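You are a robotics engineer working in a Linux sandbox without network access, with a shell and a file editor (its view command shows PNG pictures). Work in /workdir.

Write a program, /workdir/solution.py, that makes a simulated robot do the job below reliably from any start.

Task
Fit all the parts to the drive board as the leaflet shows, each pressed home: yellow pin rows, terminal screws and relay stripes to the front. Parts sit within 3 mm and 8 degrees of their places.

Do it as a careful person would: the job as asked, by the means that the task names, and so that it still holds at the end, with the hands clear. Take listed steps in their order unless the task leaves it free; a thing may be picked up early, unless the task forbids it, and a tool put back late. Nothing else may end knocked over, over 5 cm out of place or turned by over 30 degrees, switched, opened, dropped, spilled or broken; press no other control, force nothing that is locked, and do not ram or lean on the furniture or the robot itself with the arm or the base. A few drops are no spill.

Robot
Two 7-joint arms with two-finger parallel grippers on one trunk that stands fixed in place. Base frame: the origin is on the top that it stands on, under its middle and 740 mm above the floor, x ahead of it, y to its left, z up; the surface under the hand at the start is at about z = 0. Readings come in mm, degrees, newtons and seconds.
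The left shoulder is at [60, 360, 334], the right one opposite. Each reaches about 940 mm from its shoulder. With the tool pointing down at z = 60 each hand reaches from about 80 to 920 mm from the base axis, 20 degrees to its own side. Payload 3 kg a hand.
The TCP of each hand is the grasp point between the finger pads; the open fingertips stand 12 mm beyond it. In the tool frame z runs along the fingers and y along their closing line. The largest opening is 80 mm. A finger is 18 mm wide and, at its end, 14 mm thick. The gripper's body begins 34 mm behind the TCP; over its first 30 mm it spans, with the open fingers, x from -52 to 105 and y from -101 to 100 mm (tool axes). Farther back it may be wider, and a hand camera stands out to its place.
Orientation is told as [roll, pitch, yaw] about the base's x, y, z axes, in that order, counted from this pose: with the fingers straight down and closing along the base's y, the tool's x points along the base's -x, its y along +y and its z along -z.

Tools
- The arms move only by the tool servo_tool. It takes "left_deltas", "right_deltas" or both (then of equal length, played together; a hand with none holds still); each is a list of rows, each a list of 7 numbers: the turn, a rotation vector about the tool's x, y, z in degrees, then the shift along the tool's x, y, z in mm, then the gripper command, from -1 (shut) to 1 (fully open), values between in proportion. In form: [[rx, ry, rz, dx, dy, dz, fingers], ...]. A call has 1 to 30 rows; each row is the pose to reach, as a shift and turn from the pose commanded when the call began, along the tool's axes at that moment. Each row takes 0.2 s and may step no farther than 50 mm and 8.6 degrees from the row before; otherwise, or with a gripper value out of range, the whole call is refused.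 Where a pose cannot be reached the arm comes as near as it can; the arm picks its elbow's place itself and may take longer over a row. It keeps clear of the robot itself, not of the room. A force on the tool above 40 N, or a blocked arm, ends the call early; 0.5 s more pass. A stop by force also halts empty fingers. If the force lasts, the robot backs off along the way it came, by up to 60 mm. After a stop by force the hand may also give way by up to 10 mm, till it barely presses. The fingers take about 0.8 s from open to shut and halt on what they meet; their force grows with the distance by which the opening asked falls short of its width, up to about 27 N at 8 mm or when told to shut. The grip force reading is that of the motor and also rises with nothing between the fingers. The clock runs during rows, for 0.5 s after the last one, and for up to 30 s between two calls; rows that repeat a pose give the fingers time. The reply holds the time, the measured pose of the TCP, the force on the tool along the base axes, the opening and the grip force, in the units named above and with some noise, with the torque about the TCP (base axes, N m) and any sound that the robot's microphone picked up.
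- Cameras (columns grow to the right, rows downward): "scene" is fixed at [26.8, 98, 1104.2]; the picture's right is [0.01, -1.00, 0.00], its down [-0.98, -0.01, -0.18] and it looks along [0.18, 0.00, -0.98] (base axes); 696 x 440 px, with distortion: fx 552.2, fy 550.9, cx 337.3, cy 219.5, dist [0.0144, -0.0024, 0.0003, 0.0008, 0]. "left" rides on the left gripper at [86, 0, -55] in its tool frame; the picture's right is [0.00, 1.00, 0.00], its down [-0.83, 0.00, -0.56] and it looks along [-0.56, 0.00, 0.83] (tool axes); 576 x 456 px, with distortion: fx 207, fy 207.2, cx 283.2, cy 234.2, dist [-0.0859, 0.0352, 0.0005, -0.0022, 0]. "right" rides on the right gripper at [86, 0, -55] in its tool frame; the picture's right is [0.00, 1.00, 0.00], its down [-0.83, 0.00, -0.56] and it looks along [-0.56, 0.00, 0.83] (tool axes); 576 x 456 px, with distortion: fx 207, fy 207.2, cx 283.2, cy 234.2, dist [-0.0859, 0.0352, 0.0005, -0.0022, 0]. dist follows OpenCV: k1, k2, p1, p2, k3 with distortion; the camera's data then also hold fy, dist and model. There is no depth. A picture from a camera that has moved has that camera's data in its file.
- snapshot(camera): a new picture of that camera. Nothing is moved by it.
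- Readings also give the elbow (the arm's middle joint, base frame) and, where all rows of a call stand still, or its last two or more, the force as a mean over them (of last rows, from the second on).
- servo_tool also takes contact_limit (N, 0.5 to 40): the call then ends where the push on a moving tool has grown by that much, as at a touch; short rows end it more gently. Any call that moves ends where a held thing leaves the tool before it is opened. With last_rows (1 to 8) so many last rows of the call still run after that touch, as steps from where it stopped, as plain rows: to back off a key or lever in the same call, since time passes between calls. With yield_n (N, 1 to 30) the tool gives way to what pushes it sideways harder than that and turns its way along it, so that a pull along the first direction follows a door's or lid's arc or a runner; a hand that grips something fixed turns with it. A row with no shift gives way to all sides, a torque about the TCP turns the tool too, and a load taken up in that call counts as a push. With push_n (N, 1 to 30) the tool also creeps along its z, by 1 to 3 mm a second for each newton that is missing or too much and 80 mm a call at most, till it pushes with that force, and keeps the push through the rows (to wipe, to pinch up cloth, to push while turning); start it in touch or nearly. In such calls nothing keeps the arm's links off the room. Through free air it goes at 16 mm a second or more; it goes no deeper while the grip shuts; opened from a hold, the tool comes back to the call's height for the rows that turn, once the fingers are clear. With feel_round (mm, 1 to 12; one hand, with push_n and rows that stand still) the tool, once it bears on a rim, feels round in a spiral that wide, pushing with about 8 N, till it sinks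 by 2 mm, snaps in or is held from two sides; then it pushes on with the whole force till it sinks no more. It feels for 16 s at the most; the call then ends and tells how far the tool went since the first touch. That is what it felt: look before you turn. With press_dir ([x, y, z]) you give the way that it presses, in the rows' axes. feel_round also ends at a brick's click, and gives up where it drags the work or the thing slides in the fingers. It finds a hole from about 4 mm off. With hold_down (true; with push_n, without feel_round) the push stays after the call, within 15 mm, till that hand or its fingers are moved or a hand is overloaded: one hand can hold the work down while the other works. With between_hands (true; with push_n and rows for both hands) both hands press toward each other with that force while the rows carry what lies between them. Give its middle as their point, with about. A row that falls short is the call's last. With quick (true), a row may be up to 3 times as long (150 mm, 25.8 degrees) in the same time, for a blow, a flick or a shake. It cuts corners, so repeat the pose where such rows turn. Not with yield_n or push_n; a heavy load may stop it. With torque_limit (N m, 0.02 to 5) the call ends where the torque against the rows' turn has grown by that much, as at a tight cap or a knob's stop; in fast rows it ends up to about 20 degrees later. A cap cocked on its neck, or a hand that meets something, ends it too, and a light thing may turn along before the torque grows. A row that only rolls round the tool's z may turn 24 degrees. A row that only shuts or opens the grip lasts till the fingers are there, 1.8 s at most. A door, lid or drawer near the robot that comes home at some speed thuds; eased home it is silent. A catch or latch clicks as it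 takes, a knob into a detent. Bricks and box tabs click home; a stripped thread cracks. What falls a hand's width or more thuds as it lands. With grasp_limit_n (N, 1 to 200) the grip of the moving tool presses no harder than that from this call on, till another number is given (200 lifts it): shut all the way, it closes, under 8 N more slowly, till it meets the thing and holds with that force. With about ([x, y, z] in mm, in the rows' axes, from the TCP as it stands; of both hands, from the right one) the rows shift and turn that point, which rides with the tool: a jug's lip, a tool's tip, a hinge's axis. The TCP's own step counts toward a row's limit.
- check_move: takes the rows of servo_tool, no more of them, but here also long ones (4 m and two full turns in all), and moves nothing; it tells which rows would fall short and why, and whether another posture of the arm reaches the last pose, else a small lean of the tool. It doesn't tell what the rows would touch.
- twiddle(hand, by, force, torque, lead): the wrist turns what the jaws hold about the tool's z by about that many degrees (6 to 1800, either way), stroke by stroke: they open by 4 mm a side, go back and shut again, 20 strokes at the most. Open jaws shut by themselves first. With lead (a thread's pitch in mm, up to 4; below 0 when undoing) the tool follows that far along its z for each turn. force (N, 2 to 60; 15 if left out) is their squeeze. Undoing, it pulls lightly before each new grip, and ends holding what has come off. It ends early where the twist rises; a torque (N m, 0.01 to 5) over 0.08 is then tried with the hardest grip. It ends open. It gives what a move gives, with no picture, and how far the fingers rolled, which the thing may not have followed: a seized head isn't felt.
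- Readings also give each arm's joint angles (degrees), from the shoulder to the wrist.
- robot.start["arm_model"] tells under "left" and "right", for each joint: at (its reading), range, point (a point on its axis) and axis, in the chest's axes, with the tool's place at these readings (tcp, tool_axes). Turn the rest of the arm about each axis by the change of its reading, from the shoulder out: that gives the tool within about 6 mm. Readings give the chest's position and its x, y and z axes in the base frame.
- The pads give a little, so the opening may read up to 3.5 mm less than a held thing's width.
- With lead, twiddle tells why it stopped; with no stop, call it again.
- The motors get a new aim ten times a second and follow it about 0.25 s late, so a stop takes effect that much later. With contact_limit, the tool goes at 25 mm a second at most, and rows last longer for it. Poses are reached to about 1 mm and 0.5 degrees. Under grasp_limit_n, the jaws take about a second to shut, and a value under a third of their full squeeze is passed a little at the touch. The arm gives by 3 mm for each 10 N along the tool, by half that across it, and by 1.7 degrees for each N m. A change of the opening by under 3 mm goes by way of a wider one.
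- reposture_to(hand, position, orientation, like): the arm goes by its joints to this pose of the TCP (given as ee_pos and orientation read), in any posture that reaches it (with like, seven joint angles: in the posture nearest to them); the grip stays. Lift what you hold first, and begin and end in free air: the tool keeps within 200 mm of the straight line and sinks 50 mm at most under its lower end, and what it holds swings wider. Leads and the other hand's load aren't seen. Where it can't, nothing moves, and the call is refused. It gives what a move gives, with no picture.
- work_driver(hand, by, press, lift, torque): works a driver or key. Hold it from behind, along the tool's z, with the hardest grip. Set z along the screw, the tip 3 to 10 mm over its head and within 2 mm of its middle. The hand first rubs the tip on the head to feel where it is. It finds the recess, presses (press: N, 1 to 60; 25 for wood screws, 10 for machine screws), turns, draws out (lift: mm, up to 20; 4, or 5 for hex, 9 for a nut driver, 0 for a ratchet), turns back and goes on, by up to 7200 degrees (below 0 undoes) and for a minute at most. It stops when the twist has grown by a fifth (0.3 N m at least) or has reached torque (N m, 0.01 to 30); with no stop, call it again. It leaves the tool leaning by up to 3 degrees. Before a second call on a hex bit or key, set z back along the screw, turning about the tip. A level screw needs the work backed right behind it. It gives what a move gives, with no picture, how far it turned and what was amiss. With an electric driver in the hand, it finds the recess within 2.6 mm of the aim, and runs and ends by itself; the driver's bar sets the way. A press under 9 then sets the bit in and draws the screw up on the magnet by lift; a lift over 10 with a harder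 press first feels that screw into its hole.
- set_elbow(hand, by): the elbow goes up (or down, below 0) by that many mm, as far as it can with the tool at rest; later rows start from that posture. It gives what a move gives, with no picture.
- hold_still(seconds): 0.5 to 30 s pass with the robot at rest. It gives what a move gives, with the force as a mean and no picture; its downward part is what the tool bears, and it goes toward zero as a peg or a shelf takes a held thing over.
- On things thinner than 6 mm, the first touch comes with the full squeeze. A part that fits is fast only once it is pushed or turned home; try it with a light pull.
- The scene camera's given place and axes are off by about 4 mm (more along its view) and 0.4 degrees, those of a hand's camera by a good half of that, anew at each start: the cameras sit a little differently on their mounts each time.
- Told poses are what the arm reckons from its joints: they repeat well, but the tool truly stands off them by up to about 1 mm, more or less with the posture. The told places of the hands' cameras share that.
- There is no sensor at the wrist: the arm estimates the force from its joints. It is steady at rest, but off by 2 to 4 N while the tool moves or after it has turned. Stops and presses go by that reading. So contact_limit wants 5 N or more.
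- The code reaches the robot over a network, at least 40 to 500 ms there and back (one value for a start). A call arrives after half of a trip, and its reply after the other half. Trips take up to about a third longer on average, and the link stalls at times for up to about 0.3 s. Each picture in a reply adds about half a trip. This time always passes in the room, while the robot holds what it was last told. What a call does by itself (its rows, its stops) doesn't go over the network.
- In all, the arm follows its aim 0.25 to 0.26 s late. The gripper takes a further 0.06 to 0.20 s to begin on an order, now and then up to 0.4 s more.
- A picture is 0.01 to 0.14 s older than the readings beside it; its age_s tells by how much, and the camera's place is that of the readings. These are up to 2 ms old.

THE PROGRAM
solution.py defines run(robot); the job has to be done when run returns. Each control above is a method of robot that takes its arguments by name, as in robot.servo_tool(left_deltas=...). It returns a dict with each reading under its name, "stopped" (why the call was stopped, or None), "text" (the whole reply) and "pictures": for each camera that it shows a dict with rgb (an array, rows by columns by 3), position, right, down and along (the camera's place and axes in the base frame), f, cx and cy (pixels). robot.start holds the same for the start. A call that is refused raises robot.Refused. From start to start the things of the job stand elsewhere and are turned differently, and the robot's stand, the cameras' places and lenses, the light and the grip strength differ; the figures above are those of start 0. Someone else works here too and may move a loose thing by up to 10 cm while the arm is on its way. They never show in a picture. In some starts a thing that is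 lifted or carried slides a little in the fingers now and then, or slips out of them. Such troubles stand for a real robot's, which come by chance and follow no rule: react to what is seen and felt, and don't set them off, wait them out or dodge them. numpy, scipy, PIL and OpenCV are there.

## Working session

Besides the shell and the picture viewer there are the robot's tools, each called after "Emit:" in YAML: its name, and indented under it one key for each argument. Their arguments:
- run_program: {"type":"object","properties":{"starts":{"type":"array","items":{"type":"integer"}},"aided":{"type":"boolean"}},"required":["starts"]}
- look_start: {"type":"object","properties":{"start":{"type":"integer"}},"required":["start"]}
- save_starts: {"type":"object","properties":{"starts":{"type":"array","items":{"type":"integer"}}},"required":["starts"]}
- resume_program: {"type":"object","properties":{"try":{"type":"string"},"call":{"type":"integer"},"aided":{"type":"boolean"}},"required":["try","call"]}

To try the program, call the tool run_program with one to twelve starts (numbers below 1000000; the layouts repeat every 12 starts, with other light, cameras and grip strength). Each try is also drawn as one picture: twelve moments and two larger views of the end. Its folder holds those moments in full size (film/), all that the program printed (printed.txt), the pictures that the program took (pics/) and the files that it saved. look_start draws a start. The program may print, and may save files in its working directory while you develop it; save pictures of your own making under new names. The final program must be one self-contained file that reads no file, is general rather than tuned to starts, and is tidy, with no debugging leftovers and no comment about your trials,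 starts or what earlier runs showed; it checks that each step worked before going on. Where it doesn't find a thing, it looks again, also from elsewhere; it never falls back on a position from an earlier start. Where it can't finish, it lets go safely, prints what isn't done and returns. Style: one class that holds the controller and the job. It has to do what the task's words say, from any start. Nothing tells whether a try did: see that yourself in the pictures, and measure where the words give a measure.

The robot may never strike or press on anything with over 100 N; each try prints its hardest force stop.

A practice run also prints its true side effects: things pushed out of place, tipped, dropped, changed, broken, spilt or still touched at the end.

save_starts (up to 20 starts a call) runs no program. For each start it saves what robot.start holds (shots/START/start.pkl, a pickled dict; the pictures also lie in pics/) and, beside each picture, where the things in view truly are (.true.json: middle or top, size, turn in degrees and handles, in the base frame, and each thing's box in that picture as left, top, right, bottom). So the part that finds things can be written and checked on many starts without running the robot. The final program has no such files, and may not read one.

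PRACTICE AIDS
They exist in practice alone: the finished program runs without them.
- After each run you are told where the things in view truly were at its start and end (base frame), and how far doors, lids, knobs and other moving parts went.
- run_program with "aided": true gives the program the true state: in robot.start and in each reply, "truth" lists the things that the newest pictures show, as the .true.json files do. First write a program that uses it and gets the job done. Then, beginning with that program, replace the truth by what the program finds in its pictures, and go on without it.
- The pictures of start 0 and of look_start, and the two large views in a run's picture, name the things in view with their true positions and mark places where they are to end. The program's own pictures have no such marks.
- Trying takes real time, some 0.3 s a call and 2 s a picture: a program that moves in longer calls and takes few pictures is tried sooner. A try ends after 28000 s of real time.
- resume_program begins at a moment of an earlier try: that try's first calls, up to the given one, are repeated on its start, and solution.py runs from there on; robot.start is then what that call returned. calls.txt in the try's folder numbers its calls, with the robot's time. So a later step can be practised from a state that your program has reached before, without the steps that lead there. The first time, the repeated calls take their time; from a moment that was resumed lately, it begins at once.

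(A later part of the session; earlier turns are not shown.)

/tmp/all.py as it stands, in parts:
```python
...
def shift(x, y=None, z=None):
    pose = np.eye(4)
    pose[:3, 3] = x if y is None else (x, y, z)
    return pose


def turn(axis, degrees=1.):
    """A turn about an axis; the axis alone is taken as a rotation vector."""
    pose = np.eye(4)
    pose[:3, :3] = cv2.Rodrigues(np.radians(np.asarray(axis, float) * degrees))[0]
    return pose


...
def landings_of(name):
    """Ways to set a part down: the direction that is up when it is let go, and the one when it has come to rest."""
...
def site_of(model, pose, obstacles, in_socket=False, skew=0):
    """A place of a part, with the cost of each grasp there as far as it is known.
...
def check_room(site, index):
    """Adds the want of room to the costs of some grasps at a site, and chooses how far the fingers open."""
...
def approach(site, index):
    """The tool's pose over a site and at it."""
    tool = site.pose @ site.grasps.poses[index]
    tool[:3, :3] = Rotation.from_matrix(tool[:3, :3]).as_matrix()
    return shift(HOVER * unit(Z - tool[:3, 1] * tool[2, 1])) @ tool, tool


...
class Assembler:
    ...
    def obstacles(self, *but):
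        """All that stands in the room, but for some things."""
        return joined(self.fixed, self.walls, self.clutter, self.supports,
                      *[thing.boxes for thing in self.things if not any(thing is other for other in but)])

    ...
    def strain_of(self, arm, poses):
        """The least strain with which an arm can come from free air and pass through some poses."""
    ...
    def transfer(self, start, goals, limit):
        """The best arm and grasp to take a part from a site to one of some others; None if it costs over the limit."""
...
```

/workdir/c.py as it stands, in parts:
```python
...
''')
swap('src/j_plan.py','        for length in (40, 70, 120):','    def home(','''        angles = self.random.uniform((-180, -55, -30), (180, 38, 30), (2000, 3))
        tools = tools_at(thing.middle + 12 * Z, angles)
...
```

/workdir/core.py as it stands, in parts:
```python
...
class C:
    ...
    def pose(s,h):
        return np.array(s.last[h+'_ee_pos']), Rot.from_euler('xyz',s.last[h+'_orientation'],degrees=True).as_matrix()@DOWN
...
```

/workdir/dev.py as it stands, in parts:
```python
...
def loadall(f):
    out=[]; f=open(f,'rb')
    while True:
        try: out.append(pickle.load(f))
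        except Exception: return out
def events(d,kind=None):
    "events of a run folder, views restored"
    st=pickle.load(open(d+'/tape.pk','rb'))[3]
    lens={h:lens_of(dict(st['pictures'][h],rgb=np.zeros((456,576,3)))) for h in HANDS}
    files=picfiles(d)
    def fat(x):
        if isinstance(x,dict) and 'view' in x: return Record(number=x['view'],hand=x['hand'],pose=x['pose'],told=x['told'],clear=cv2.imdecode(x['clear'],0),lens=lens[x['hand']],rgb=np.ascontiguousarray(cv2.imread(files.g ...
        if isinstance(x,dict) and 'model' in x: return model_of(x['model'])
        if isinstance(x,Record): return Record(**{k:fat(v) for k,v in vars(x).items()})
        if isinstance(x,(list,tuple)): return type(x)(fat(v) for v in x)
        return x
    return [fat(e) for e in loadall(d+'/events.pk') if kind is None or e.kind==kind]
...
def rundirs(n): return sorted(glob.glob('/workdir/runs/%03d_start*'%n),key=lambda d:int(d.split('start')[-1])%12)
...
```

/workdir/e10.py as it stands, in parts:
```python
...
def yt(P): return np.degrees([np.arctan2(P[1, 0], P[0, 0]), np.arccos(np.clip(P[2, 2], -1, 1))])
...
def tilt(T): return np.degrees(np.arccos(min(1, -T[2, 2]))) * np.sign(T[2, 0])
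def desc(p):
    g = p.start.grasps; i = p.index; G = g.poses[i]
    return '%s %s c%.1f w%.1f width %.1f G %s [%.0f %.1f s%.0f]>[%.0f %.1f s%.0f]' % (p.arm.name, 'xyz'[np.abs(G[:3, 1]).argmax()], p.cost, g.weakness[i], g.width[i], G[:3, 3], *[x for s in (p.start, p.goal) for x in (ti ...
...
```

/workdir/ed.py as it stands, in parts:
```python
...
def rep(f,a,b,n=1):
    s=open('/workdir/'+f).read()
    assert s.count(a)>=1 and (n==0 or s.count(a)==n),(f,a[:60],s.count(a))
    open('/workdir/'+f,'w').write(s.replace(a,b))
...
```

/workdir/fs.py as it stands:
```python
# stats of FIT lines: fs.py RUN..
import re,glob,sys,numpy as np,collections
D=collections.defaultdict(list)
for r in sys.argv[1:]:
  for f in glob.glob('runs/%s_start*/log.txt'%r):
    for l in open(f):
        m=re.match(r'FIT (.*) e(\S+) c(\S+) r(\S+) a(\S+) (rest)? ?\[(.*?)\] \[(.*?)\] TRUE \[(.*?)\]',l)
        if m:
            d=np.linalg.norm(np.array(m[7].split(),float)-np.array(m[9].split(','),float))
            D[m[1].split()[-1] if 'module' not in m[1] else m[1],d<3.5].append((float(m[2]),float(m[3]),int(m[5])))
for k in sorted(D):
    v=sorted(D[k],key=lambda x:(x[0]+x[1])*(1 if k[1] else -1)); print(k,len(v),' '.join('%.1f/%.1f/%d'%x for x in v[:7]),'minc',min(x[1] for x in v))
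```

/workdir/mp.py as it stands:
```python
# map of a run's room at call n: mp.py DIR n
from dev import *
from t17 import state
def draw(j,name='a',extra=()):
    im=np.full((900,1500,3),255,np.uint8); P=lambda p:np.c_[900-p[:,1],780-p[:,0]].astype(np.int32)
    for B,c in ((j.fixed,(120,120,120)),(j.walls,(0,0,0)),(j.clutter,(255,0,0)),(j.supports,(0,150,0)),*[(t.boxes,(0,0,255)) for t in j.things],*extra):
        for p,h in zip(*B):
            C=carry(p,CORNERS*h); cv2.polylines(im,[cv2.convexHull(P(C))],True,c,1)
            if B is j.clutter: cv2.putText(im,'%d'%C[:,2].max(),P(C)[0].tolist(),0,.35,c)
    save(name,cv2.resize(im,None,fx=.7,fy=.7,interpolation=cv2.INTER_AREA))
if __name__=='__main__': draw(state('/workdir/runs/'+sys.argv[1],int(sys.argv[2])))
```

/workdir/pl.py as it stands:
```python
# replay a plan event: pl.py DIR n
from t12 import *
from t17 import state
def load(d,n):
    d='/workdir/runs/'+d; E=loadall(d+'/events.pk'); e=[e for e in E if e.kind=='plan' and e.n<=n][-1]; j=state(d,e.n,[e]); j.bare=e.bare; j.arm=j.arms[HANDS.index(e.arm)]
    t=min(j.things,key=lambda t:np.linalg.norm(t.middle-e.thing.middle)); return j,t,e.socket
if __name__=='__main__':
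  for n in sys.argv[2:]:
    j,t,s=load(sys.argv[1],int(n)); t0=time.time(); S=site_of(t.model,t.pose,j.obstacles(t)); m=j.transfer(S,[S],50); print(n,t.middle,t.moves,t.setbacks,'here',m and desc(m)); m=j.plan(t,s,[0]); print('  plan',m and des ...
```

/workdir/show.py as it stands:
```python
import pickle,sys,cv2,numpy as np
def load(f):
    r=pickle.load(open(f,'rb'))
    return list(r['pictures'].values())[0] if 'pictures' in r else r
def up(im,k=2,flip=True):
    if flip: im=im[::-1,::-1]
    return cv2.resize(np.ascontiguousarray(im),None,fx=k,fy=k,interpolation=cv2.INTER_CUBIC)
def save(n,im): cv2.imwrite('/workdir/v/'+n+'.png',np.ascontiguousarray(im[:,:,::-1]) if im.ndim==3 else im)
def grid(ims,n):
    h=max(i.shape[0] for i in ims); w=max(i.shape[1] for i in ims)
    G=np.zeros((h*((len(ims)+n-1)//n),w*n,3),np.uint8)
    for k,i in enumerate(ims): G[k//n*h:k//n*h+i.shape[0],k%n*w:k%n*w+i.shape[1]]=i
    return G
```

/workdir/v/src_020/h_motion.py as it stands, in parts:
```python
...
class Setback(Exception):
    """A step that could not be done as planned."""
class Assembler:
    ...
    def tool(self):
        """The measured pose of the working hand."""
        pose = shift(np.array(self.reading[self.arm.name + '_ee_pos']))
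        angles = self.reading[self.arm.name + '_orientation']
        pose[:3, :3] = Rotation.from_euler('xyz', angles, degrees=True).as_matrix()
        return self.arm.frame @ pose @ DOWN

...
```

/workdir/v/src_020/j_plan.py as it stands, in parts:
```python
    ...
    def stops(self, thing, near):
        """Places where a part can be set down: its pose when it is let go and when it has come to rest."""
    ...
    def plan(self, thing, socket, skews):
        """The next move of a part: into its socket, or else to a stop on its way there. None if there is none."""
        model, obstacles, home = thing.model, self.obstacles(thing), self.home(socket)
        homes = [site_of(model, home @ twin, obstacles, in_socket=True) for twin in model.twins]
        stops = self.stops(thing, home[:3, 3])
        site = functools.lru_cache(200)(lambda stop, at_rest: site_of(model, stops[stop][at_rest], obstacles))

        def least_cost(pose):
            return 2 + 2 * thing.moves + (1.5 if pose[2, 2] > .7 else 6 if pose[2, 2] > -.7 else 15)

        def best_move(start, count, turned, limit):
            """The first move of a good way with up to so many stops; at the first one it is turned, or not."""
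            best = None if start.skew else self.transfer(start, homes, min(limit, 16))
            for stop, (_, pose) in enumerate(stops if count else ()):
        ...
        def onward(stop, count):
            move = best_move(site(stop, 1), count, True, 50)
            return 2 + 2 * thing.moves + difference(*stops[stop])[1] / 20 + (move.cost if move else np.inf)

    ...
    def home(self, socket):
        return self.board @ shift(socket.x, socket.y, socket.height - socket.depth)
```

```bash
cd /workdir && cat src/h_motion.py
```

```text
# ---------------------------------------------------------------- the controller and the job

PARKED = np.array([0., -15., 0., 85., 0., 110., 0.])
JOINT_REACH = np.radians([800., 800., 550., 550., 280., 280., 130.])  # how far a degree of each joint moves the hand
FREE_AIR = 52.  # the gap that the hand keeps when the arm goes by its joints
BODY_GAP = 38.  # the gap that the robot keeps to itself
GIVE = .15  # how far the arm gives across the tool for each newton; along the tool it is twice that
SURE = 3.  # the merit of a find that is beyond doubt
SEARCH = ((0, 0), (1.5, 0), (-1.5, 0), (0, 1.2), (0, -1.2), (3, 0), (-3, 0))  # along the pads, and across them


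class Setback(Exception):
    """A step that could not be done as planned."""


class Assembler:
    """Finds the parts and fits them, with one arm at work at a time while the other is parked."""

    def __init__(self, robot):
        self.robot, self.reading = robot, robot.start
        self.random = np.random.default_rng(0)
        self.arms = [Record(name=hand, frame=np.eye(4), mount=np.eye(4), calibrated=False, offsets=[],
                            opening=self.reading[hand + '_grip_width'], held=None,
                            lens=lens_of(robot.start['pictures'][hand])) for hand in HANDS]
        for self.arm in self.arms:
            self.arm.aim, self.arm.rest = self.tool(), self.joints()
        self.fixed = joined(FIXED_PARTS, boxes_of([(-45, 45, -30, 30, -50, 10)],
                                                  camera_pose(robot.start['pictures']['scene'])))
        self.walls = self.clutter = self.supports = NO_BOXES
        self.board, self.last_sound = None, ''
        self.things, self.lost_at, self.mistakes = [], {}, {name: [] for name in LOOKS}

    # ------------------------------------------------------------ readings and clearances

    def tool(self):
        """The measured pose of the working hand."""
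        pose = shift(np.array(self.reading[self.arm.name + '_ee_pos']))
        angles = self.reading[self.arm.name + '_orientation']
        pose[:3, :3] = Rotation.from_euler('xyz', angles, degrees=True).as_matrix()
        return self.arm.frame @ pose @ DOWN

    def joints(self):
        return np.array(self.reading[self.arm.name + '_joint angles'], float)

    def width(self):
        return self.reading[self.arm.name + '_grip_width']

    def obstacles(self, *but):
        """All that stands in the room, but for some things."""
        return joined(self.fixed, self.walls, self.clutter, self.supports,
                      *[thing.boxes for thing in self.things if not any(thing is other for other in but)])

    def riding(self):
        """The working hand with what it holds, in the tool's frame."""
        held = self.arm.held
        hand = hand_boxes(round(max(self.arm.opening, self.width())))
        return joined(hand, placed(held.pose, held.model.boxes)) if held else hand

    def slack(self, arm, joints):
        """For N postures, the room that an arm's links have beyond their margins."""
        other = self.arms[arm is self.arms[0]]
        other_tool, other_centres = (a[0] for a in arm_shape(other.name, other.rest))
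        tools, centres = arm_shape(arm.name, joints)
        links = centres[:, SPHERE_LINK >= 1], SPHERE_RADIUS[SPHERE_LINK >= 1]
        body = joined(placed(other_tool, HAND_BODY), ARM_FEET)
        to_body = np.min([sphere_gaps(*links, body).min((1, 2)), tool_gap(tools, HAND_BODY, body, 60) + 12,
                          spheres_gap(*links, other_centres, SPHERE_RADIUS), own_gap(tools, centres),
                          hand_to_spheres(tools, HAND_BODY, other_centres, SPHERE_RADIUS)], 0)
        to_room = sphere_gaps(*links, joined(self.fixed, self.walls, self.clutter, self.supports)).min((1, 2))
        return np.minimum(to_body - BODY_GAP, to_room - 14)

    def ease(self, arm, joints, poses):
        """For N postures, how easily the arm follows the tool through some poses, and the postures it ends in.

        The ease is below zero where it can't follow.
        """
        track, keeps_up = followed(arm.name, joints, between(poses, 20., 7.))
        slack = self.slack(arm, track.reshape(-1, 7)).reshape(len(joints), -1).min(1)
        return np.where(keeps_up, np.minimum(slack, joint_room(track).min((1, 2)) - 1), -99), track[:, -1]

    def postures_at(self, arm, pose):
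        """The postures in which an arm can hold a pose and the effort of each, the easiest first."""
        joints = postures(arm.name, pose)
        joints = joints[::len(joints) // 60 + 1]
        ease = np.minimum(self.slack(arm, joints), joint_room(joints).min(1)) if len(joints) else np.zeros(0)
        joints, ease = joints[ease > 0], ease[ease > 0]
        effort = strain(joints, ease) + .25 * np.linalg.norm(joints - self.reading[arm.name + '_joint angles'], axis=1)
        return joints[np.argsort(effort)], np.sort(effort)

    def effort(self, arm, pose):
        return self.postures_at(arm, pose)[1].min(initial=np.inf)

    def postures_for(self, arm, poses):
        """The postures from which an arm can pass through some poses and the strain of each, the easiest first."""
        ends = self.postures_at(arm, poses[-1])[0]
        ends = np.concatenate([ends[:3], ends[3:30:3]])
        if not len(ends):
            return ends, np.zeros(0)
        ease, joints = self.ease(arm, ends, [poses[-1], *poses[::-1]])
        joints, strains = joints[ease > 0], strain(ends, ease)[ease > 0]
        return joints[np.argsort(strains)], np.sort(strains)

    def ways_out(self, pose, bends=16):
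        """Ways that lead from a pose to where the hand is well clear of everything, the short and straight first."""
        riding, obstacles = self.riding(), self.obstacles()
        if tool_gap(pose[None], riding, obstacles, FREE_AIR + 1)[0] > FREE_AIR:
            yield [pose]
            return
        leans = [Z + turn(Z, angle)[:3, 0] * lean for lean in (.5, 1.2, 3) for angle in range(0, 360, 30)]
        tools = np.array([[shift(way * length) @ pose for length in range(0, 250, 10)]
                          for way in unit(np.array([Z, Z - pose[:3, 2], *leans]))])
        gaps = tool_gap(tools.reshape(-1, 4, 4), riding, obstacles, FREE_AIR + 1).reshape(len(tools), -1)
        gaps[np.minimum.accumulate(gaps, 1) < np.minimum(gaps[:, :1] - .5, 5)] = -np.inf
        ends = (gaps > FREE_AIR).argmax(1)
        for index in np.argsort(ends + 2 * (np.arange(len(ends)) > 0)):
            if ends[index]:
                yield [pose, tools[index, ends[index]]]
        for index in self.random.choice(np.argsort(-gaps[:, 5])[:12], bends):
            bend = tools[index, 5] @ nudge(self.random.normal(size=6) * (12, 12, 20, 0, 0, 0))
            if tool_gap(bend[None], riding, obstacles)[0] > 10 and self.is_clear([pose, bend]):
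                yield from ([pose, *way] for way in itertools.islice(self.ways_out(bend, 0), 3))

    # ------------------------------------------------------------ moving

    def slide(self, *goals, step=30., rest=0, **options):
        """Moves the tool along straight lines. With a contact limit, it tells whether the tool met something."""
        arm = self.arm
        poses = list(between([arm.aim, *(goals or [arm.aim])], step, 6.))
        poses += poses[-1:] * rest
        for first in range(0, len(poses), 28):
            moves = inverse(arm.aim) @ poses[first:first + 28]
            rows = np.array([[*rotation_vector(move), *move[:3, 3], min(arm.opening / 40 - 1, 1)] for move in moves])
            self.reading = self.robot.servo_tool(**{arm.name + '_deltas': rows.tolist()}, **options)
            arm.aim = self.tool() if self.reading['stopped'] else arm.aim @ moves[-1]
            self.last_sound = self.reading.get('heard') or self.last_sound
            if self.reading['stopped']:
                if 'contact_limit' not in options:
                    raise Setback(f"the {arm.name} arm stopped: {self.reading['stopped']}")
                return True
        return False

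    def is_clear(self, way):
        """Whether the hand keeps a gap along a way, which may be narrow only toward a narrow end."""
        tools = np.array([way[0], *between(way, 6., 3.)])
        gaps = tool_gap(tools, self.riding(), self.obstacles(), 12)
        steps = np.arange(len(gaps))
        return (gaps >= np.minimum(np.minimum(gaps[0] + steps, gaps[-1] + steps[::-1]) - 2, 10)).all()

    def ways_to(self, goal, detours):
        """Clear ways of the tool to a pose: straight, over the top, and by some detours, the short ones first."""
        aim, ways = self.arm.aim, []
        for number, lift in enumerate([0, 25, 60, *self.random.uniform(0, 70, detours)]):
            a, b = (shift(0, 0, max(aim[2, 3], goal[2, 3]) + lift - end[2, 3]) @ end for end in (aim, goal))
            bend = about(a[:3, 3], turn(Z, self.random.uniform(-175, 175))) @ a
            bend[:2, 3] = (a + b)[:2, 3] / 2 + self.random.normal(size=2) * 50
            ways.append([aim, a, b, goal] if number < 3 else [aim, a, bend, b, goal])
        ways[3:] = sorted(ways[3:], key=lambda way: np.sum([difference(*step) for step in zip(way, way[1:])]))
        return filter(self.is_clear, [[aim, goal], *ways])

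    def go(self, *poses):
        """Brings the tool to the first of some poses, in a posture from which it can follow the others.

        A part is carried low and slowly, and swung by the joints only where nothing else will do.
        """
        arm, goal, way, present = self.arm, poses[0], None, np.inf
        for way in itertools.islice(self.ways_to(goal, 100 if arm.held else 0), 30 if arm.held else 1):
            ease, end = self.ease(arm, self.joints()[None], [*way, *poses[1:]])
            if ease[0] > 0:
                present = 0 if arm.held else strain(end, ease)[0]
                break
        way = (present > 45 and self.go_round(poses, easier_than=present - 35)) or (present < np.inf and way)
        if not way:
            raise Setback(f'the {arm.name} arm finds no way there')
        if way[1:]:
            self.slide(*way[1:], step=16 if arm.held else 30)
        for _ in range(2):
            if max(difference(arm.aim, self.tool())) < 2:
                return
            arm.aim = self.tool()
            if max(difference(arm.aim, goal)) < 10:
                self.slide(goal)
            else:
                break
        raise Setback(f'the {arm.name} arm fell short')

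    def go_round(self, poses, easier_than):
        """Brings the arm by its joints to free air near the first of some poses, if that suits them better.

        Returns the rest of the way, or None.
        """
        for way in itertools.islice(self.ways_out(poses[0]), 4 if easier_than < np.inf else 30):
            joints, strains = self.postures_for(self.arm, [*way[::-1], *poses[1:]])
            if any(self.swing(posture) for posture in joints[strains < easier_than][:2]):
                return way[::-1]
        return None

    def swing(self, posture):
        """Brings the arm to a posture through free air; tells whether there was a way."""
        arm = self.arm
        present = self.ease(arm, self.joints()[None], [arm.aim, arm.aim])[0][0]
        exits = ((way, *self.ease(arm, self.joints()[None], [arm.aim, *way])) for way in self.ways_out(arm.aim))
        for way, _, (last,) in itertools.islice((e for e in exits if e[1][0] >= min(present, 0) - 3), 2):
            route = self.route(last, posture)
            if route:
                break
        else:
            return False
        if way[1:]:
            self.slide(*way[1:])
        for start, node in zip([last, *route], route):
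            steps = np.linspace(start, node, int(np.abs((node - start)[:6]).max() // 50) + 2)
            for step in zip(steps, steps[1:]):
                self.reposture(*step)
        return True

    def reposture(self, start, goal, splits=2):
        """Moves the arm by its joints; a move that is refused is tried again in two halves."""
        arm = self.arm
        pose = arm_shape(arm.name, goal)[0][0] @ DOWN
        angles = Rotation.from_matrix(pose[:3, :3]).as_euler('xyz', degrees=True)
        try:
            self.reading = self.robot.reposture_to(hand=arm.name, position=pose[:3, 3].tolist(),
                                                   orientation=angles.tolist(), like=goal.tolist())
        except self.robot.Refused as refusal:
            if not splits:
                raise Setback(f'the {arm.name} arm did not move: {refusal}') from None
            self.reposture(start, (start + goal) / 2, splits - 1)
            return self.reposture((start + goal) / 2, goal, splits - 1)
        arm.aim = self.tool() if self.reading['stopped'] else arm.frame @ pose @ DOWN
        if self.reading['stopped']:
            raise Setback(f"the {arm.name} arm stopped: {self.reading['stopped']}")

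    def route(self, start, goal):
        """Postures that lead from one to another in straight moves of the joints; none if no way is found."""
        riding, obstacles, ends = self.riding(), self.obstacles(), np.array([start, goal])

        def room(joints, gap):
            tools = arm_shape(self.arm.name, joints)[0]
            return np.min([self.slack(self.arm, joints) - 8, tool_gap(tools, riding, obstacles, gap + 1) - gap,
                           -100 * tools[:, 2, 2] - 35, joints[:, 1] + 40], 0)

        def free(a, b):
            way = np.linspace(a, b, int(np.linalg.norm((b - a) * JOINT_REACH) / 15) + 2)
            away = np.linalg.norm((way[:, None] - ends) * JOINT_REACH, axis=-1)
            allowed = np.minimum(0, (tight + away / 25).min(1))
            return all((room(way[::every], 40) >= allowed[::every]).all() for every in (8, 1))

        tight = np.minimum(room(ends, 40), 0) - 1
        if free(start, goal):
            return [goal]
        trees = [[[start]], [[goal]]]
        for attempt in range(300):
            mine, other = trees[attempt % 2], trees[1 - attempt % 2]
            aim = self.random.dirichlet((1, 1, 1)) @ [start, goal, PARKED]
            aim = np.clip(aim + self.random.normal(size=7) * min(50, 5 + attempt / 3), JOINT_LOW + 8, JOINT_HIGH - 8)
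            branch = min(mine, key=lambda way: np.linalg.norm((way[-1] - aim) * JOINT_REACH))
            nodes = branch[-1] + np.outer((1, .5, .2), aim - branch[-1])
            node = next((node for node in nodes[room(nodes, FREE_AIR) > 0] if free(branch[-1], node)), None)
            if node is None:
                continue
            mine.append(branch + [node])
            twin = min(other, key=lambda way: np.linalg.norm((way[-1] - node) * JOINT_REACH))
            if free(node, twin[-1]):
                way, short, at = (mine[-1] + twin[::-1])[::-1 if attempt % 2 else 1], [], 0
                while at < len(way) - 1:
                    at = next(k for k in range(len(way) - 1, at, -1) if k == at + 1 or free(way[at], way[k]))
                    short.append(way[at])
                return short
        return []

    def park(self):
        if np.abs(self.joints() - PARKED).max() > 15 and not self.swing(PARKED):
            raise Setback(f'the {self.arm.name} arm finds no way to its parking place')
        self.arm.rest = self.joints()

    def use(self, arm):
        if arm is not self.arm:
            self.park()
            self.arm = arm
```

```bash
cd /workdir && cat > a.py <<'E'
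from dev import *
import re,collections
T=loadall('/workdir/runs/020_start114/tape.pk')
for n,name,kw,r in T:
    if n==1000: print(r.keys()); print(r['text'][:1500])
C=collections.Counter()
for run in (18,19,20):
  for d in rundirs(run):
    for n,name,kw,r in loadall(d+'/tape.pk'):
        if isinstance(r,dict):
            for k in r:
                if k not in T[5][3]: C[k,re.sub(r'[-\d.]+','#',str(r[k]))[:150] if k not in('truth','pictures') else '']+=1
print(C.most_common(20))
E
python3 a.py; grep -n "ARM_FEET\|FIXED_PARTS" -A3 src/a_geometry.py | head -40; python3 fs.py 018 019 020
```

```text
dict_keys(['stopped', 'text', 'time', 'left_ee_pos', 'left_orientation', 'left_force', 'left_ft_torque', 'left_grip_width', 'left_grasp_force', 'left_joint angles', 'left_elbow', 'left hand out of reach, approached as far as the arm can', 'right_ee_pos', 'right_orientation', 'right_force', 'right_ft_torque', 'right_grip_width', 'right_grasp_force', 'right_joint angles', 'right_elbow', "left joints allow a turn about the tool's z of", 'chest position', 'chest axes', 'truth', 'pictures'])
time: 2156.8
left_ee_pos: [87.8, 225.3, 48.5]
left_orientation: [0.3, 44.9, -57.2]
left_force: [0.5, 0.2, -1.3]
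left_ft_torque: [-0.13, 0.07, 0.13]
left_grip_width: 24.2
left_grasp_force: 0.1
left_joint angles: [2.3, 14.9, 57.5, 170.9, -11.0, 46.9, 17.6]
left_elbow: [181.0, 285.1, 628.0]
left hand out of reach, approached as far as the arm can: row 3 (row 3: the arm would meet the robot's body; short by 6.0 mm and 0.0 degrees)
right_ee_pos: [479.3, -360.6, 662.3]
right_orientation: [0.0, 0.0, 0.0]
right_force: [1.4, -1.7, 0.8]
right_ft_torque: [-0.07, 0.24, -0.15]
right_grip_width: 0.0
right_grasp_force: 28.0
right_joint angles: [-2.1, -14.9, 1.5, 84.9, 0.4, 110.0, -0.5]
right_elbow: [58.2, -358.0, 660.7]
left joints allow a turn about the tool's z of: [0.0, -30.0]
chest position: [0.3, -0.0, 334.0]
chest axes: [[1.0, 0.0, 0.0], [0.0, 1.0, 0.0], [0.0, 0.0, 1.0]]
[(("left joints allow a turn about the tool's z of", '[#, #]'), 3958), (('taken', ''), 3460), (('head pan, tilt', '[#, #]'), 1527), (('heard', 'snap'), 224), (('arm_model', "{'left': {'at': [#, #, #, #, #, #, #], 'range': [[#, #], [#, #], [#, #], [#, #], [#, #], [#, #], [#, #]], 'point': [[#, #, #], [#, #, #], [#, #, #], ["), 15), (('stopped in row 6 (right hand)', "the force on the tool changed by as much as was asked; the commanded pose now lies on the row's line, as far along as the tool got"), 4), (('stopped in row 11 (right hand)', "the force on the tool changed by as much as was asked; the commanded pose now lies on the row's line, as far along as the tool got"), 3), (('stopped in row 5 (right hand)', 'the held thing left the tool; the commanded pose is now the measured one'), 2), (('heard', 'pop'), 2), (('heard', 'thud'), 2), (('stopped (left hand)', 'the held thing left the tool; the commanded pose is now the measured one'), 2), (('stopped in row 11 (left hand)', "the force on the tool changed by as much as was asked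; the commanded pose now lies on the row's line, as far along as the tool got"), 2), (('stopped in row 8 (left hand)', "the force on the tool changed by as much as was asked; the commanded pose now lies on the row's line, as far along as the tool got"), 2), (('stopped (right hand)', 'the held thing left the tool; the commanded pose is now the measured one'), 1), (('stopped in row 12 (left hand)', 'the held thing left the tool; the commanded pose is now the measured one'), 1), (('stopped in row 6 (left hand)', 'the held thing left the tool; the commanded pose is now the measured one'), 1), (('stopped in row 17 (left hand)', 'the held thing left the tool; the commanded pose is now the measured one'), 1), (('stopped in row 4 (right hand)', 'the held thing left the tool; the commanded pose is now the measured one'), 1), (('stopped in row 16 (left hand)', 'the held thing left the tool; the commanded pose is now the measured one'), 1), (('stopped in row 8 (right hand)', 'the held thing left the tool; the commanded pose is now the measured one'), 1)]
213:ARM_FEET = boxes_of([row for side in (360, -360) for row in ((-95, 45, side - 96, side + 96, 0, 40),
214-                                                             (-80, 60, side - 68, side + 68, 0, 140))])
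215-TRUNK = joined(boxes_of([(-125, 73, -27, 27, 76, 106), (-50, 50, -50, 50, 0, 30), (-45, 45, -38, 38, 0, 76)]),
216-               boxes_of([(-19, 19, -19, 19, 0, 1200)], shift(0, 0, 100) @ turn(Y, -14)))
217:FIXED_PARTS = joined(TRUNK, ARM_FEET, *[boxes_of([(0, 70, -96, 96, 0, 16), (0, 102, -72, 72, 0, 20),
218-                                                  (0, 126, -40, 40, 0, 100)], shift(0, side, 0)) for side in (360, -360)])
219-
220-
('blue processor module', np.True_) 37 1.1/1.0/0 1.0/1.2/0 1.3/1.0/0 1.1/1.2/0 1.5/0.8/0 1.1/1.2/0 1.1/1.2/0 minc 0.8
('fuse', np.False_) 24 2.1/1.3/0 2.2/1.0/1 2.3/0.5/1 2.3/0.4/1 1.0/1.1/0 1.0/1.1/0 1.4/0.4/0 minc -0.4
('fuse', np.True_) 163 1.1/0.5/0 1.0/0.8/0 1.1/0.8/0 1.1/1.3/1 1.1/1.6/0 1.3/1.5/0 1.8/1.0/0 minc 0.5
('plug', np.True_) 136 0.9/0.3/0 1.0/0.3/0 0.9/0.7/0 0.9/0.7/0 1.0/0.7/0 1.3/0.4/0 1.3/0.5/0 minc 0.3
('purple gyro module', np.False_) 3 1.0/-0.3/0 0.9/-0.5/0 0.0/0.0/17 minc -0.5
('purple gyro module', np.True_) 44 0.9/0.7/0 0.8/1.0/0 1.0/1.0/0 1.0/1.1/0 1.2/0.9/0 1.1/1.1/0 0.9/1.3/0 minc 0.7
('red driver module', np.False_) 7 1.4/0.9/0 1.3/0.6/1 1.1/0.1/4 0.9/-0.1/5 0.7/-0.1/2 0.8/-0.6/4 0.2/-1.4/20 minc -1.4
('red driver module', np.True_) 122 0.9/0.2/1 1.0/0.6/0 1.0/0.6/0 1.0/0.6/0 1.0/0.6/0 1.1/0.5/0 1.0/0.7/0 minc 0.2
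('relay', np.True_) 65 0.7/0.6/0 0.9/0.6/0 0.8/0.8/0 0.8/0.8/0 0.9/0.7/0 0.8/0.8/0 1.0/0.7/0 minc 0.6
('white radio module', np.False_) 1 -0.0/-1.8/27 minc -1.8
('white radio module', np.True_) 36 1.1/0.9/0 0.7/1.6/0 0.8/1.7/0 0.9/1.7/0 1.0/1.7/0 1.0/1.7/0 1.0/1.7/0 minc 0.9
```

```bash
cd /workdir && cat ed.py && cat > a.py <<'E'
from ed import *
rep('src/j_plan.py','''        def least_cost(pose):
            return 2 + 2 * thing.moves + (1.5''','''        def least_cost(pose):
            return toll + (1.5''')
rep('src/j_plan.py','''        stops = self.stops(thing, home[:3, 3])
''','''        stops, toll = self.stops(thing, home[:3, 3]), 2 + min(thing.moves, 4)
''')
rep('src/j_plan.py','return 2 + 2 * thing.moves + difference','return toll + difference')
rep('src/h_motion.py','''            arm.aim = self.tool() if self.reading['stopped'] else arm.aim @ moves[-1]
            self.last_sound = self.reading.get('heard') or self.last_sound
            if self.reading['stopped']:
                if 'contact_limit' not in options:
                    raise Setback(f"the {arm.name} arm stopped: {self.reading['stopped']}")
''','''            stopped = self.reading['stopped'] or next((key for key in self.reading if 'out of reach' in key), None)
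            arm.aim = self.tool() if stopped else arm.aim @ moves[-1]
            self.last_sound = self.reading.get('heard') or self.last_sound
            if stopped:
                if 'contact_limit' not in options:
                    raise Setback(f'the {arm.name} arm stopped: {stopped}')
''')
E
python3 a.py; cat mk.sh; sh mk.sh e10.py; time python3 pl.py 020_start115 927 945 957 1004 1044 1061
```

```text
import sys
def rep(f,a,b,n=1):
    s=open('/workdir/'+f).read()
    assert s.count(a)>=1 and (n==0 or s.count(a)==n),(f,a[:60],s.count(a))
    open('/workdir/'+f,'w').write(s.replace(a,b))
def swap(f,start,end,new):
    "replace from start up to (not including) end"
    s=open('/workdir/'+f).read(); i=s.index(start); j=s.index(end,i+1) if end else len(s)
    open('/workdir/'+f,'w').write(s[:i]+new+s[j:])
cat src/*.py devwrap.py truthlit.py "$1" > solution.py
927 [ 97.82 158.21   2.45] 4 0 here r x c3.1 w2.1 [11 0.5 s19]>[11 0.5 s19] @[ 90 163   2] t86
  plan None 4.088378190994263 [[168.0, 56.0, 0.0], [408.0, 552.0, 0.0], [488.0, 552.0, 0.0], [248.0, 72.0, 14.0], [280.0, 536.0, 14.0]]
945 [119.95 145.34   2.25] 5 0 here r x c2.8 w2.4 [-6 0.2 s18]>[-6 0.2 s18] @[111 149   2] t86
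  plan None 3.553511619567871 [[168.0, 56.0, 0.0], [408.0, 552.0, 0.0], [488.0, 552.0, 0.0], [248.0, 72.0, 14.0], [280.0, 536.0, 14.0]]
957 [154.2  147.61   2.5 ] 6 0 here r x c4.2 w2.6 [-1 0.8 s15]>[-1 0.8 s15] @[148 154   2] t86
  plan None 3.3974077701568604 [[168.0, 56.0, 0.0], [408.0, 552.0, 0.0], [488.0, 552.0, 0.0], [248.0, 72.0, 14.0], [280.0, 536.0, 14.0]]
1004 [113.95 141.53   2.09] 9 0 here r x c2.8 w2.1 [-1 0.2 s38]>[-1 0.2 s38] @[113 151   1] t86
  plan None 4.313162803649902 [[168.0, 56.0, 0.0], [408.0, 552.0, 0.0], [488.0, 552.0, 0.0], [248.0, 72.0, 14.0], [280.0, 536.0, 14.0]]
1044 [247.95  71.97  17.44] 11 0 here r x c2.3 w2.1 [-1 0.1 s13]>[-1 0.1 s13] @[255  78  17] t86
  plan None 10.10652780532837 [[168.0, 56.0, 0.0], [408.0, 552.0, 0.0], [488.0, 552.0, 0.0], [248.0, 72.0, 14.0], [280.0, 536.0, 14.0]]
1061 [282.02  70.66  17.34] 12 0 here r x c2.3 w2.1 [1 0.1 s12]>[1 0.1 s12] @[289  77  17] t86
  plan None 5.275401830673218 [[168.0, 56.0, 0.0], [408.0, 552.0, 0.0], [488.0, 552.0, 0.0], [248.0, 72.0, 14.0], [280.0, 536.0, 14.0]]
real	0m33.924s
user	0m32.924s
sys	0m0.992s
```

```bash
cd /workdir && cat > a.py <<'E'
from pl import *
j,t,s=load('020_start115',1044); m=t.model; ob=j.obstacles(t)
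for tw in m.twins[:1]:
    S=site_of(m,j.home(s)@tw,ob,in_socket=True); g=S.grasps
    idx=np.flatnonzero(np.isfinite(S.costs)&(np.abs(g.poses[:,0,1])>.9))
    for k in range(0,len(idx),500): check_room(S,idx[k:k+500])
    for w in np.unique(g.way[idx]):
        ii=idx[g.way[idx]==w]; i=ii[np.argmin(S.costs[ii]+g.weakness[ii])]; T=S.pose@g.poses[i]
        if abs(tilt(T))>20: print('%4.0f'%tilt(T),T[:3,2].round(2),'n',np.isfinite(S.costs[ii]).sum(),'c%.1f w%.1f'%(S.costs[i],g.weakness[i]),[round(float(j.strain_of(a,approach(S,i))),0) for a in j.arms])
E
python3 a.py; python3 mp.py 020_start115 1044
```

```text
  70 [ 0.94  0.   -0.34] n 0 cinf w6.4 [inf, 199.0]
  65 [ 0.91  0.   -0.42] n 0 cinf w6.5 [inf, 156.0]
  60 [ 0.87  0.   -0.5 ] n 0 cinf w5.3 [inf, inf]
 -55 [ 0.82  0.   -0.57] n 0 cinf w4.7 [inf, inf]
  55 [ 0.82  0.   -0.57] n 0 cinf w6.8 [inf, inf]
 -50 [ 0.77  0.   -0.64] n 48 c3.2 w2.7 [inf, inf]
  50 [ 0.77  0.   -0.64] n 38 c3.4 w4.3 [inf, inf]
 -45 [ 0.71  0.   -0.71] n 88 c1.1 w2.3 [inf, inf]
  45 [ 0.71  0.   -0.71] n 66 c2.3 w2.7 [inf, inf]
 -40 [ 0.64  0.   -0.77] n 95 c0.9 w2.0 [inf, inf]
  40 [ 0.64  0.   -0.77] n 99 c1.5 w2.2 [inf, inf]
 -35 [ 0.57  0.   -0.82] n 104 c0.6 w2.0 [inf, inf]
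  35 [ 0.57  0.   -0.82] n 104 c0.7 w2.0 [inf, inf]
 -30 [ 0.5   0.   -0.87] n 107 c0.5 w2.0 [inf, inf]
  30 [ 0.5   0.   -0.87] n 107 c0.5 w2.0 [inf, inf]
 -25 [ 0.42  0.   -0.91] n 98 c0.3 w2.0 [inf, 122.0]
  25 [ 0.42  0.   -0.91] n 98 c0.3 w2.0 [inf, 122.0]
 -20 [ 0.34  0.   -0.94] n 106 c0.3 w2.0 [inf, 22.0]
  20 [ 0.34  0.   -0.94] n 106 c0.3 w2.0 [inf, 22.0]
  20 [-0.34 -0.   -0.94] n 106 c0.3 w2.0 [inf, 13.0]
 -20 [-0.34 -0.   -0.94] n 106 c0.3 w2.0 [inf, 13.0]
  25 [-0.42 -0.   -0.91] n 98 c0.3 w2.0 [inf, 13.0]
 -25 [-0.42 -0.   -0.91] n 98 c0.3 w2.0 [inf, 13.0]
  30 [-0.5  -0.   -0.87] n 107 c0.5 w2.0 [inf, 13.0]
 -30 [-0.5  -0.   -0.87] n 107 c0.5 w2.0 [inf, 14.0]
  35 [-0.57 -0.   -0.82] n 104 c0.6 w2.0 [inf, 22.0]
 -35 [-0.57 -0.   -0.82] n 75 c1.0 w2.2 [inf, 17.0]
  40 [-0.64 -0.   -0.77] n 99 c0.9 w2.0 [inf, inf]
 -40 [-0.64 -0.   -0.77] n 68 c1.2 w2.2 [inf, inf]
  45 [-0.71 -0.   -0.71] n 103 c1.1 w1.9 [inf, inf]
 -45 [-0.71 -0.   -0.71] n 81 c1.2 w2.2 [inf, inf]
  50 [-0.77 -0.   -0.64] n 104 c1.3 w2.1 [inf, inf]
 -50 [-0.77 -0.   -0.64] n 83 c1.6 w2.5 [inf, inf]
  55 [-0.82 -0.   -0.57] n 101 c1.8 w2.3 [inf, inf]
 -55 [-0.82 -0.   -0.57] n 10 c3.6 w4.8 [inf, inf]
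  60 [-0.87 -0.   -0.5 ] n 46 c3.1 w2.8 [inf, inf]
  65 [-0.91 -0.   -0.42] n 0 cinf w6.5 [inf, inf]
  70 [-0.94 -0.   -0.34] n 0 cinf w4.7 [inf, inf]
```

View /workdir/v/a.png

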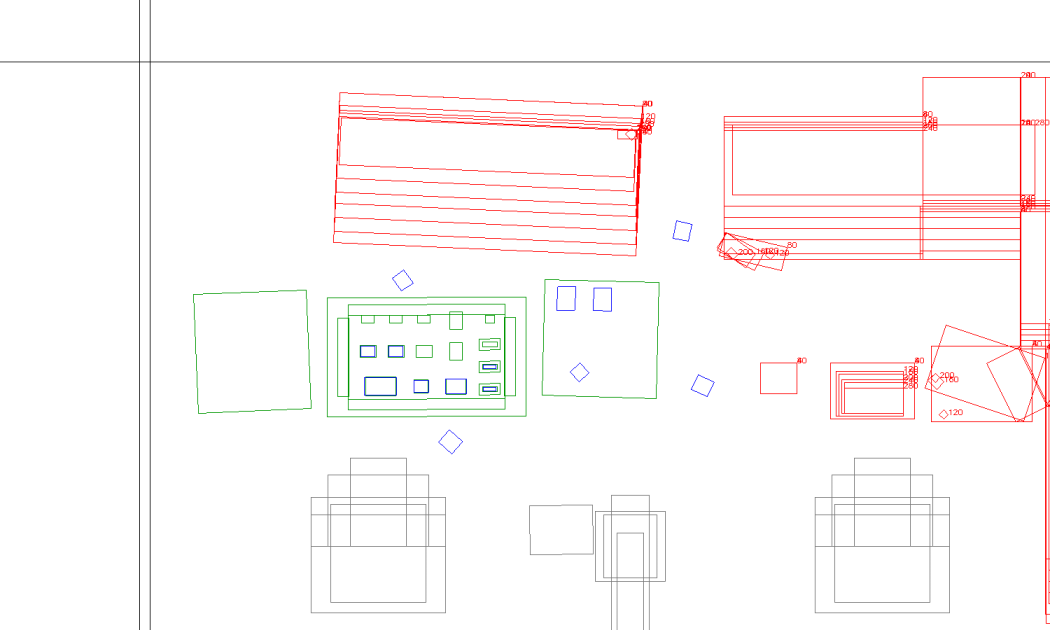

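```bash
cd /workdir && cat > a.py <<'E'
from pl import *
j,t,s=load('020_start115',1044); m=t.model; ob=j.obstacles(t)
print(m.rests.round(2), [np.round(l,2).tolist() for l in landings_of(m.name)], [len(b) for b in j.bare])
H=[site_of(m,j.home(s)@tw,ob,in_socket=True) for tw in m.twins]
for spot in [(248,72,17.4),(240,20,17.4),(280,90,17.4),(168,56,2.3),(160,-30,2.3),(170,-100,2.3),(330,-120,2.3)]:
    o=[];t0=time.time()
    for yaw in range(0,360,20):
        P=shift(np.array(spot))@turn(Z,yaw-yt(t.pose)[0])@shift(-t.middle)@t.pose
        mv=j.transfer(site_of(m,P,ob),H,30)
        if mv: o.append('%d:%s'%(yaw,desc(mv)[4:]))
    print(spot,'%.0f'%(time.time()-t0),o)
E
python3 a.py; cat src/d_parts.py | sed -n 1,111p
```

```text
[[-0.    1.    0.06]
 [ 0.   -1.    0.06]
 [ 0.    0.   -1.  ]
 [ 1.    0.    0.  ]
 [-1.    0.   -0.  ]
 [ 0.    0.    1.  ]] [[[-0.17, 0.0, 0.98], [0.0, -1.0, 0.06]], [[-0.42, 0.0, 0.91], [0.0, -1.0, 0.06]], [[0.42, 0.0, 0.91], [0.0, -1.0, 0.06]], [[-0.0, 1.0, 0.06], [-0.0, 1.0, 0.06]], [[0.0, -1.0, 0.06], [0.0, -1.0, 0.06]], [[1.0, 0.0, 0.0], [1.0, 0.0, 0.0]], [[-1.0, 0.0, -0.0], [-1.0, 0.0, -0.0]], [[-0.91, 0.0, -0.42], [-1.0, 0.0, -0.0]], [[0.91, 0.0, -0.42], [1.0, 0.0, 0.0]], [[0.0, 0.0, -1.0], [0.0, 0.0, -1.0]]] [321, 45]
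(248, 72, 17.4) 4 ['80:c8.4 w3.4 [56 2.1 s63]>[-30 1.1 s15]', '140:c19.1 w5.6 [56 7.1 s187]>[-30 1.0 s15]']
(240, 20, 17.4) 5 ['40:c8.0 w3.4 [56 2.1 s21]>[-30 1.1 s15]', '180:c14.1 w2.8 [56 2.1 s232]>[-30 2.0 s15]', '200:c9.4 w3.4 [56 3.2 s46]>[-30 1.1 s15]']
(280, 90, 17.4) 4 []
(168, 56, 2.3) 1 []
(160, -30, 2.3) 2 []
(170, -100, 2.3) 2 []
(330, -120, 2.3) 0 []


# ---------------------------------------------------------------- the parts
# A part's frame lies in the middle of its lower end and is turned like the board's when it is fitted.
# Its looks are rows of (colour, x0, x1, y0, y1, z0, z1).

COLOURS = dict(
    blue=(20, 63, 154), purple=(102, 35, 138), beige=(215, 190, 155), red=(150, 12, 10), yellow=(200, 145, 25),
    orange=(225, 98, 18), green=(65, 158, 78), black=(36, 33, 32), silver=(210, 198, 185), gold=(150, 115, 60))
PITCH = 2.54


def block(colour, x, y, length, width, z0, z1):
    return colour, x - length / 2, x + length / 2, y - width / 2, y + width / 2, z0, z1


def module(colour, length, rows, pins, *fittings):
    looks = [block(colour, 0, 0, length, rows + PITCH, 8.5, 10.1)]
    for strip, y in (('yellow', -rows / 2), ('black', rows / 2)):
        looks += [block(strip, 0, y, pins * PITCH, 2.3, *heights) for heights in ((6, 8.5), (10.1, 10.9))]
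        looks += [block('gold', (pin - (pins - 1) / 2) * PITCH, y, .7, .7, 0, 6) for pin in range(pins)]
    return looks + [block(*fitting) for fitting in fittings]


def plug(colour, poles):
    looks = [block(colour, 0, 0, poles * 5 - .2, 12, 8, 20), block(colour, 0, -1, poles * 5 - 1.6, 5, 0, 8),
             block(colour, 0, 2.5, poles * 5 - 4.6, 2, 0, 8)]
    for x in (np.arange(poles) - (poles - 1) / 2) * 5:
        looks += [block('silver', x, -6.3, 3, .8, 13.2, 16), block('black', x, 1.35, 3, 4.3, 20, 20.05),
                  block('silver', x, 2.3, 2.6, 1.4, 20, 20.1)]
    return looks


def fuse(colour):
    return [block(colour, 0, 0, 18.5, 3.9, 6.5, 17.2), block(colour, 0, 0, 18.5, 5.3, 17.2, 18.7),
            block('silver', -4.6, 0, 5.2, .6, 0, 6.5), block('silver', 4.6, 0, 5.2, .6, 0, 6.5)]


def relay():
    return [block('black', 0, 0, 15.2, 22.8, 9, 35), block('silver', 0, -8, 13.5, 4.8, 35, 35.1),
            block('silver', 0, 7.5, 6.3, .8, 0, 9), block('silver', 0, .5, 6.3, .8, 0, 9),
            block('gold', -4.5, -7, .8, 4.8, 0, 9), block('gold', 4.5, -7, .8, 4.8, 0, 9),
            *[block('silver', x, y, length, 3.5, 35, 35.1) for x, length in ((-2.5, 4.8), (3.4, 2.4)) for y in (0, 5.6)]]


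LOOKS = {  # those that are easiest to tell come first
    'green terminal plug': plug('green', 3),
    'blue processor module': module('blue', 45, 22.86, 16, ('black', 2, 0, 9, 9, 10.1, 11.5),
                                    ('silver', -19.4, 0, 7.4, 9, 10.1, 13), ('silver', -9, 3.9, 3.7, 3.4, 10.1, 11.3)),
    'purple gyro module': module('purple', 21, 15.24, 7, ('black', -4, 0, 4.1, 4.6, 10.1, 11)),
    'blue blade fuse': fuse('blue'), 'yellow blade fuse': fuse('yellow'), 'orange terminal plug': plug('orange', 2),
    'white radio module': module('beige', 30, 17.78, 10, ('silver', -5, 0, 16, 12.2, 10.1, 12.5)),
    'red blade fuse': fuse('red'), 'black relay': relay(),
    'red driver module': module('red', 20.6, 12.7, 8, ('silver', -2, 0, 9, 9, 10.1, 12.7),
                                *[('silver', 2 * fin - 2, 0, 1, 9, 12.7, 22.3) for fin in range(-2, 3)],
                                ('silver', 7.2, 0, 2.7, 2.7, 10.1, 11.4))}


def spread_directions(count):
    height = 1 - (2 * np.arange(count) + 1) / count
    angle = np.arange(count) * np.pi * (3 - np.sqrt(5))
    return np.column_stack([np.sqrt(1 - height ** 2) * f(angle) for f in (np.cos, np.sin)] + [height])


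SIGHTS = spread_directions(150)


def rests_of(corners):
    """The directions that point up when a body rests on level ground; its corners are told from its centre."""
    planes = np.unique(ConvexHull(corners).equations.round(3), axis=0)
    feet = -planes[:, :3] * planes[:, 3:]
    ups = -unit(planes[(feet @ planes[:, :3].T + planes[:, 3]).max(1) < .05, :3])
    ups = ups[np.argsort(-(ups @ corners.T).min(1))]
    return ups[~np.tril(ups @ ups.T > .99, -1).any(1)]


@functools.cache
def model_of(name):
    """A part's blocks, and spots on its surface with the area that each shows from every side."""
    looks = LOOKS[name]
    spans = np.array([row[1:] for row in looks], np.float32).reshape(-1, 3, 2)
    low, high = spans[..., 0], spans[..., 1]
    model = Record(name=name, low=low, high=high, middle=(low.min(0) + high.max(0)) / 2,
                   colours=np.array([list(COLOURS).index(row[0]) for row in looks]),
                   corners=(low + high)[:, None] / 2 + CORNERS * (high - low)[:, None] / 2)
    model.radius = np.linalg.norm(model.corners - model.middle, axis=-1).max()
    model.boxes = boxes_of(np.c_[low.min(0), high.max(0)])
    model.blocks = boxes_of(spans)
    model.twins = [np.eye(4)] + [turn(Z, 180)] * ('fuse' in name)
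    model.stem = low[low[:, 2] > 0, 2].min()  # how far it may stand in a socket or in a pad's slot
    model.body = boxes_of(spans[low[:, 2] > 0])
    model.centre = np.average((low + high) / 2, 0, (high - low).prod(1))
    model.rests = rests_of(model.corners.reshape(-1, 3) - model.centre)
    spots = []
    for index, axis, side in itertools.product(range(len(looks)), range(3), (-1, 1)):
        size = high[index] - low[index]
        counts = np.where(np.arange(3) == axis, 1, np.ceil(size / (model.radius / 6.5))).astype(int)
        shares = (np.indices(counts).reshape(3, -1).T + .5) / counts
        shares[:, axis] = .5 + .51 * side
        area = size.prod() / size[axis] / len(shares)
        if np.median(size) > 1 and area > .5:
            spots += [(low[index] + share * size, side * area * np.eye(3)[axis], index) for share in shares]
    spots, normals, owners = (np.array(column) for column in zip(*spots))
    shown = np.maximum(SIGHTS @ normals.T, 0)
    for index in set(owners):
        enter, leave = ray_spans(spots, SIGHTS[:, None], low[index], high[index])
        shown[enter < leave] = 0
    seen = shown.any(0)
    model.spots, model.shown = spots[seen].astype(np.float32), shown[:, seen].astype(np.float32)
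    model.spot_colours, model.area = model.colours[owners[seen]], shown.sum(1).mean()
    return model
```

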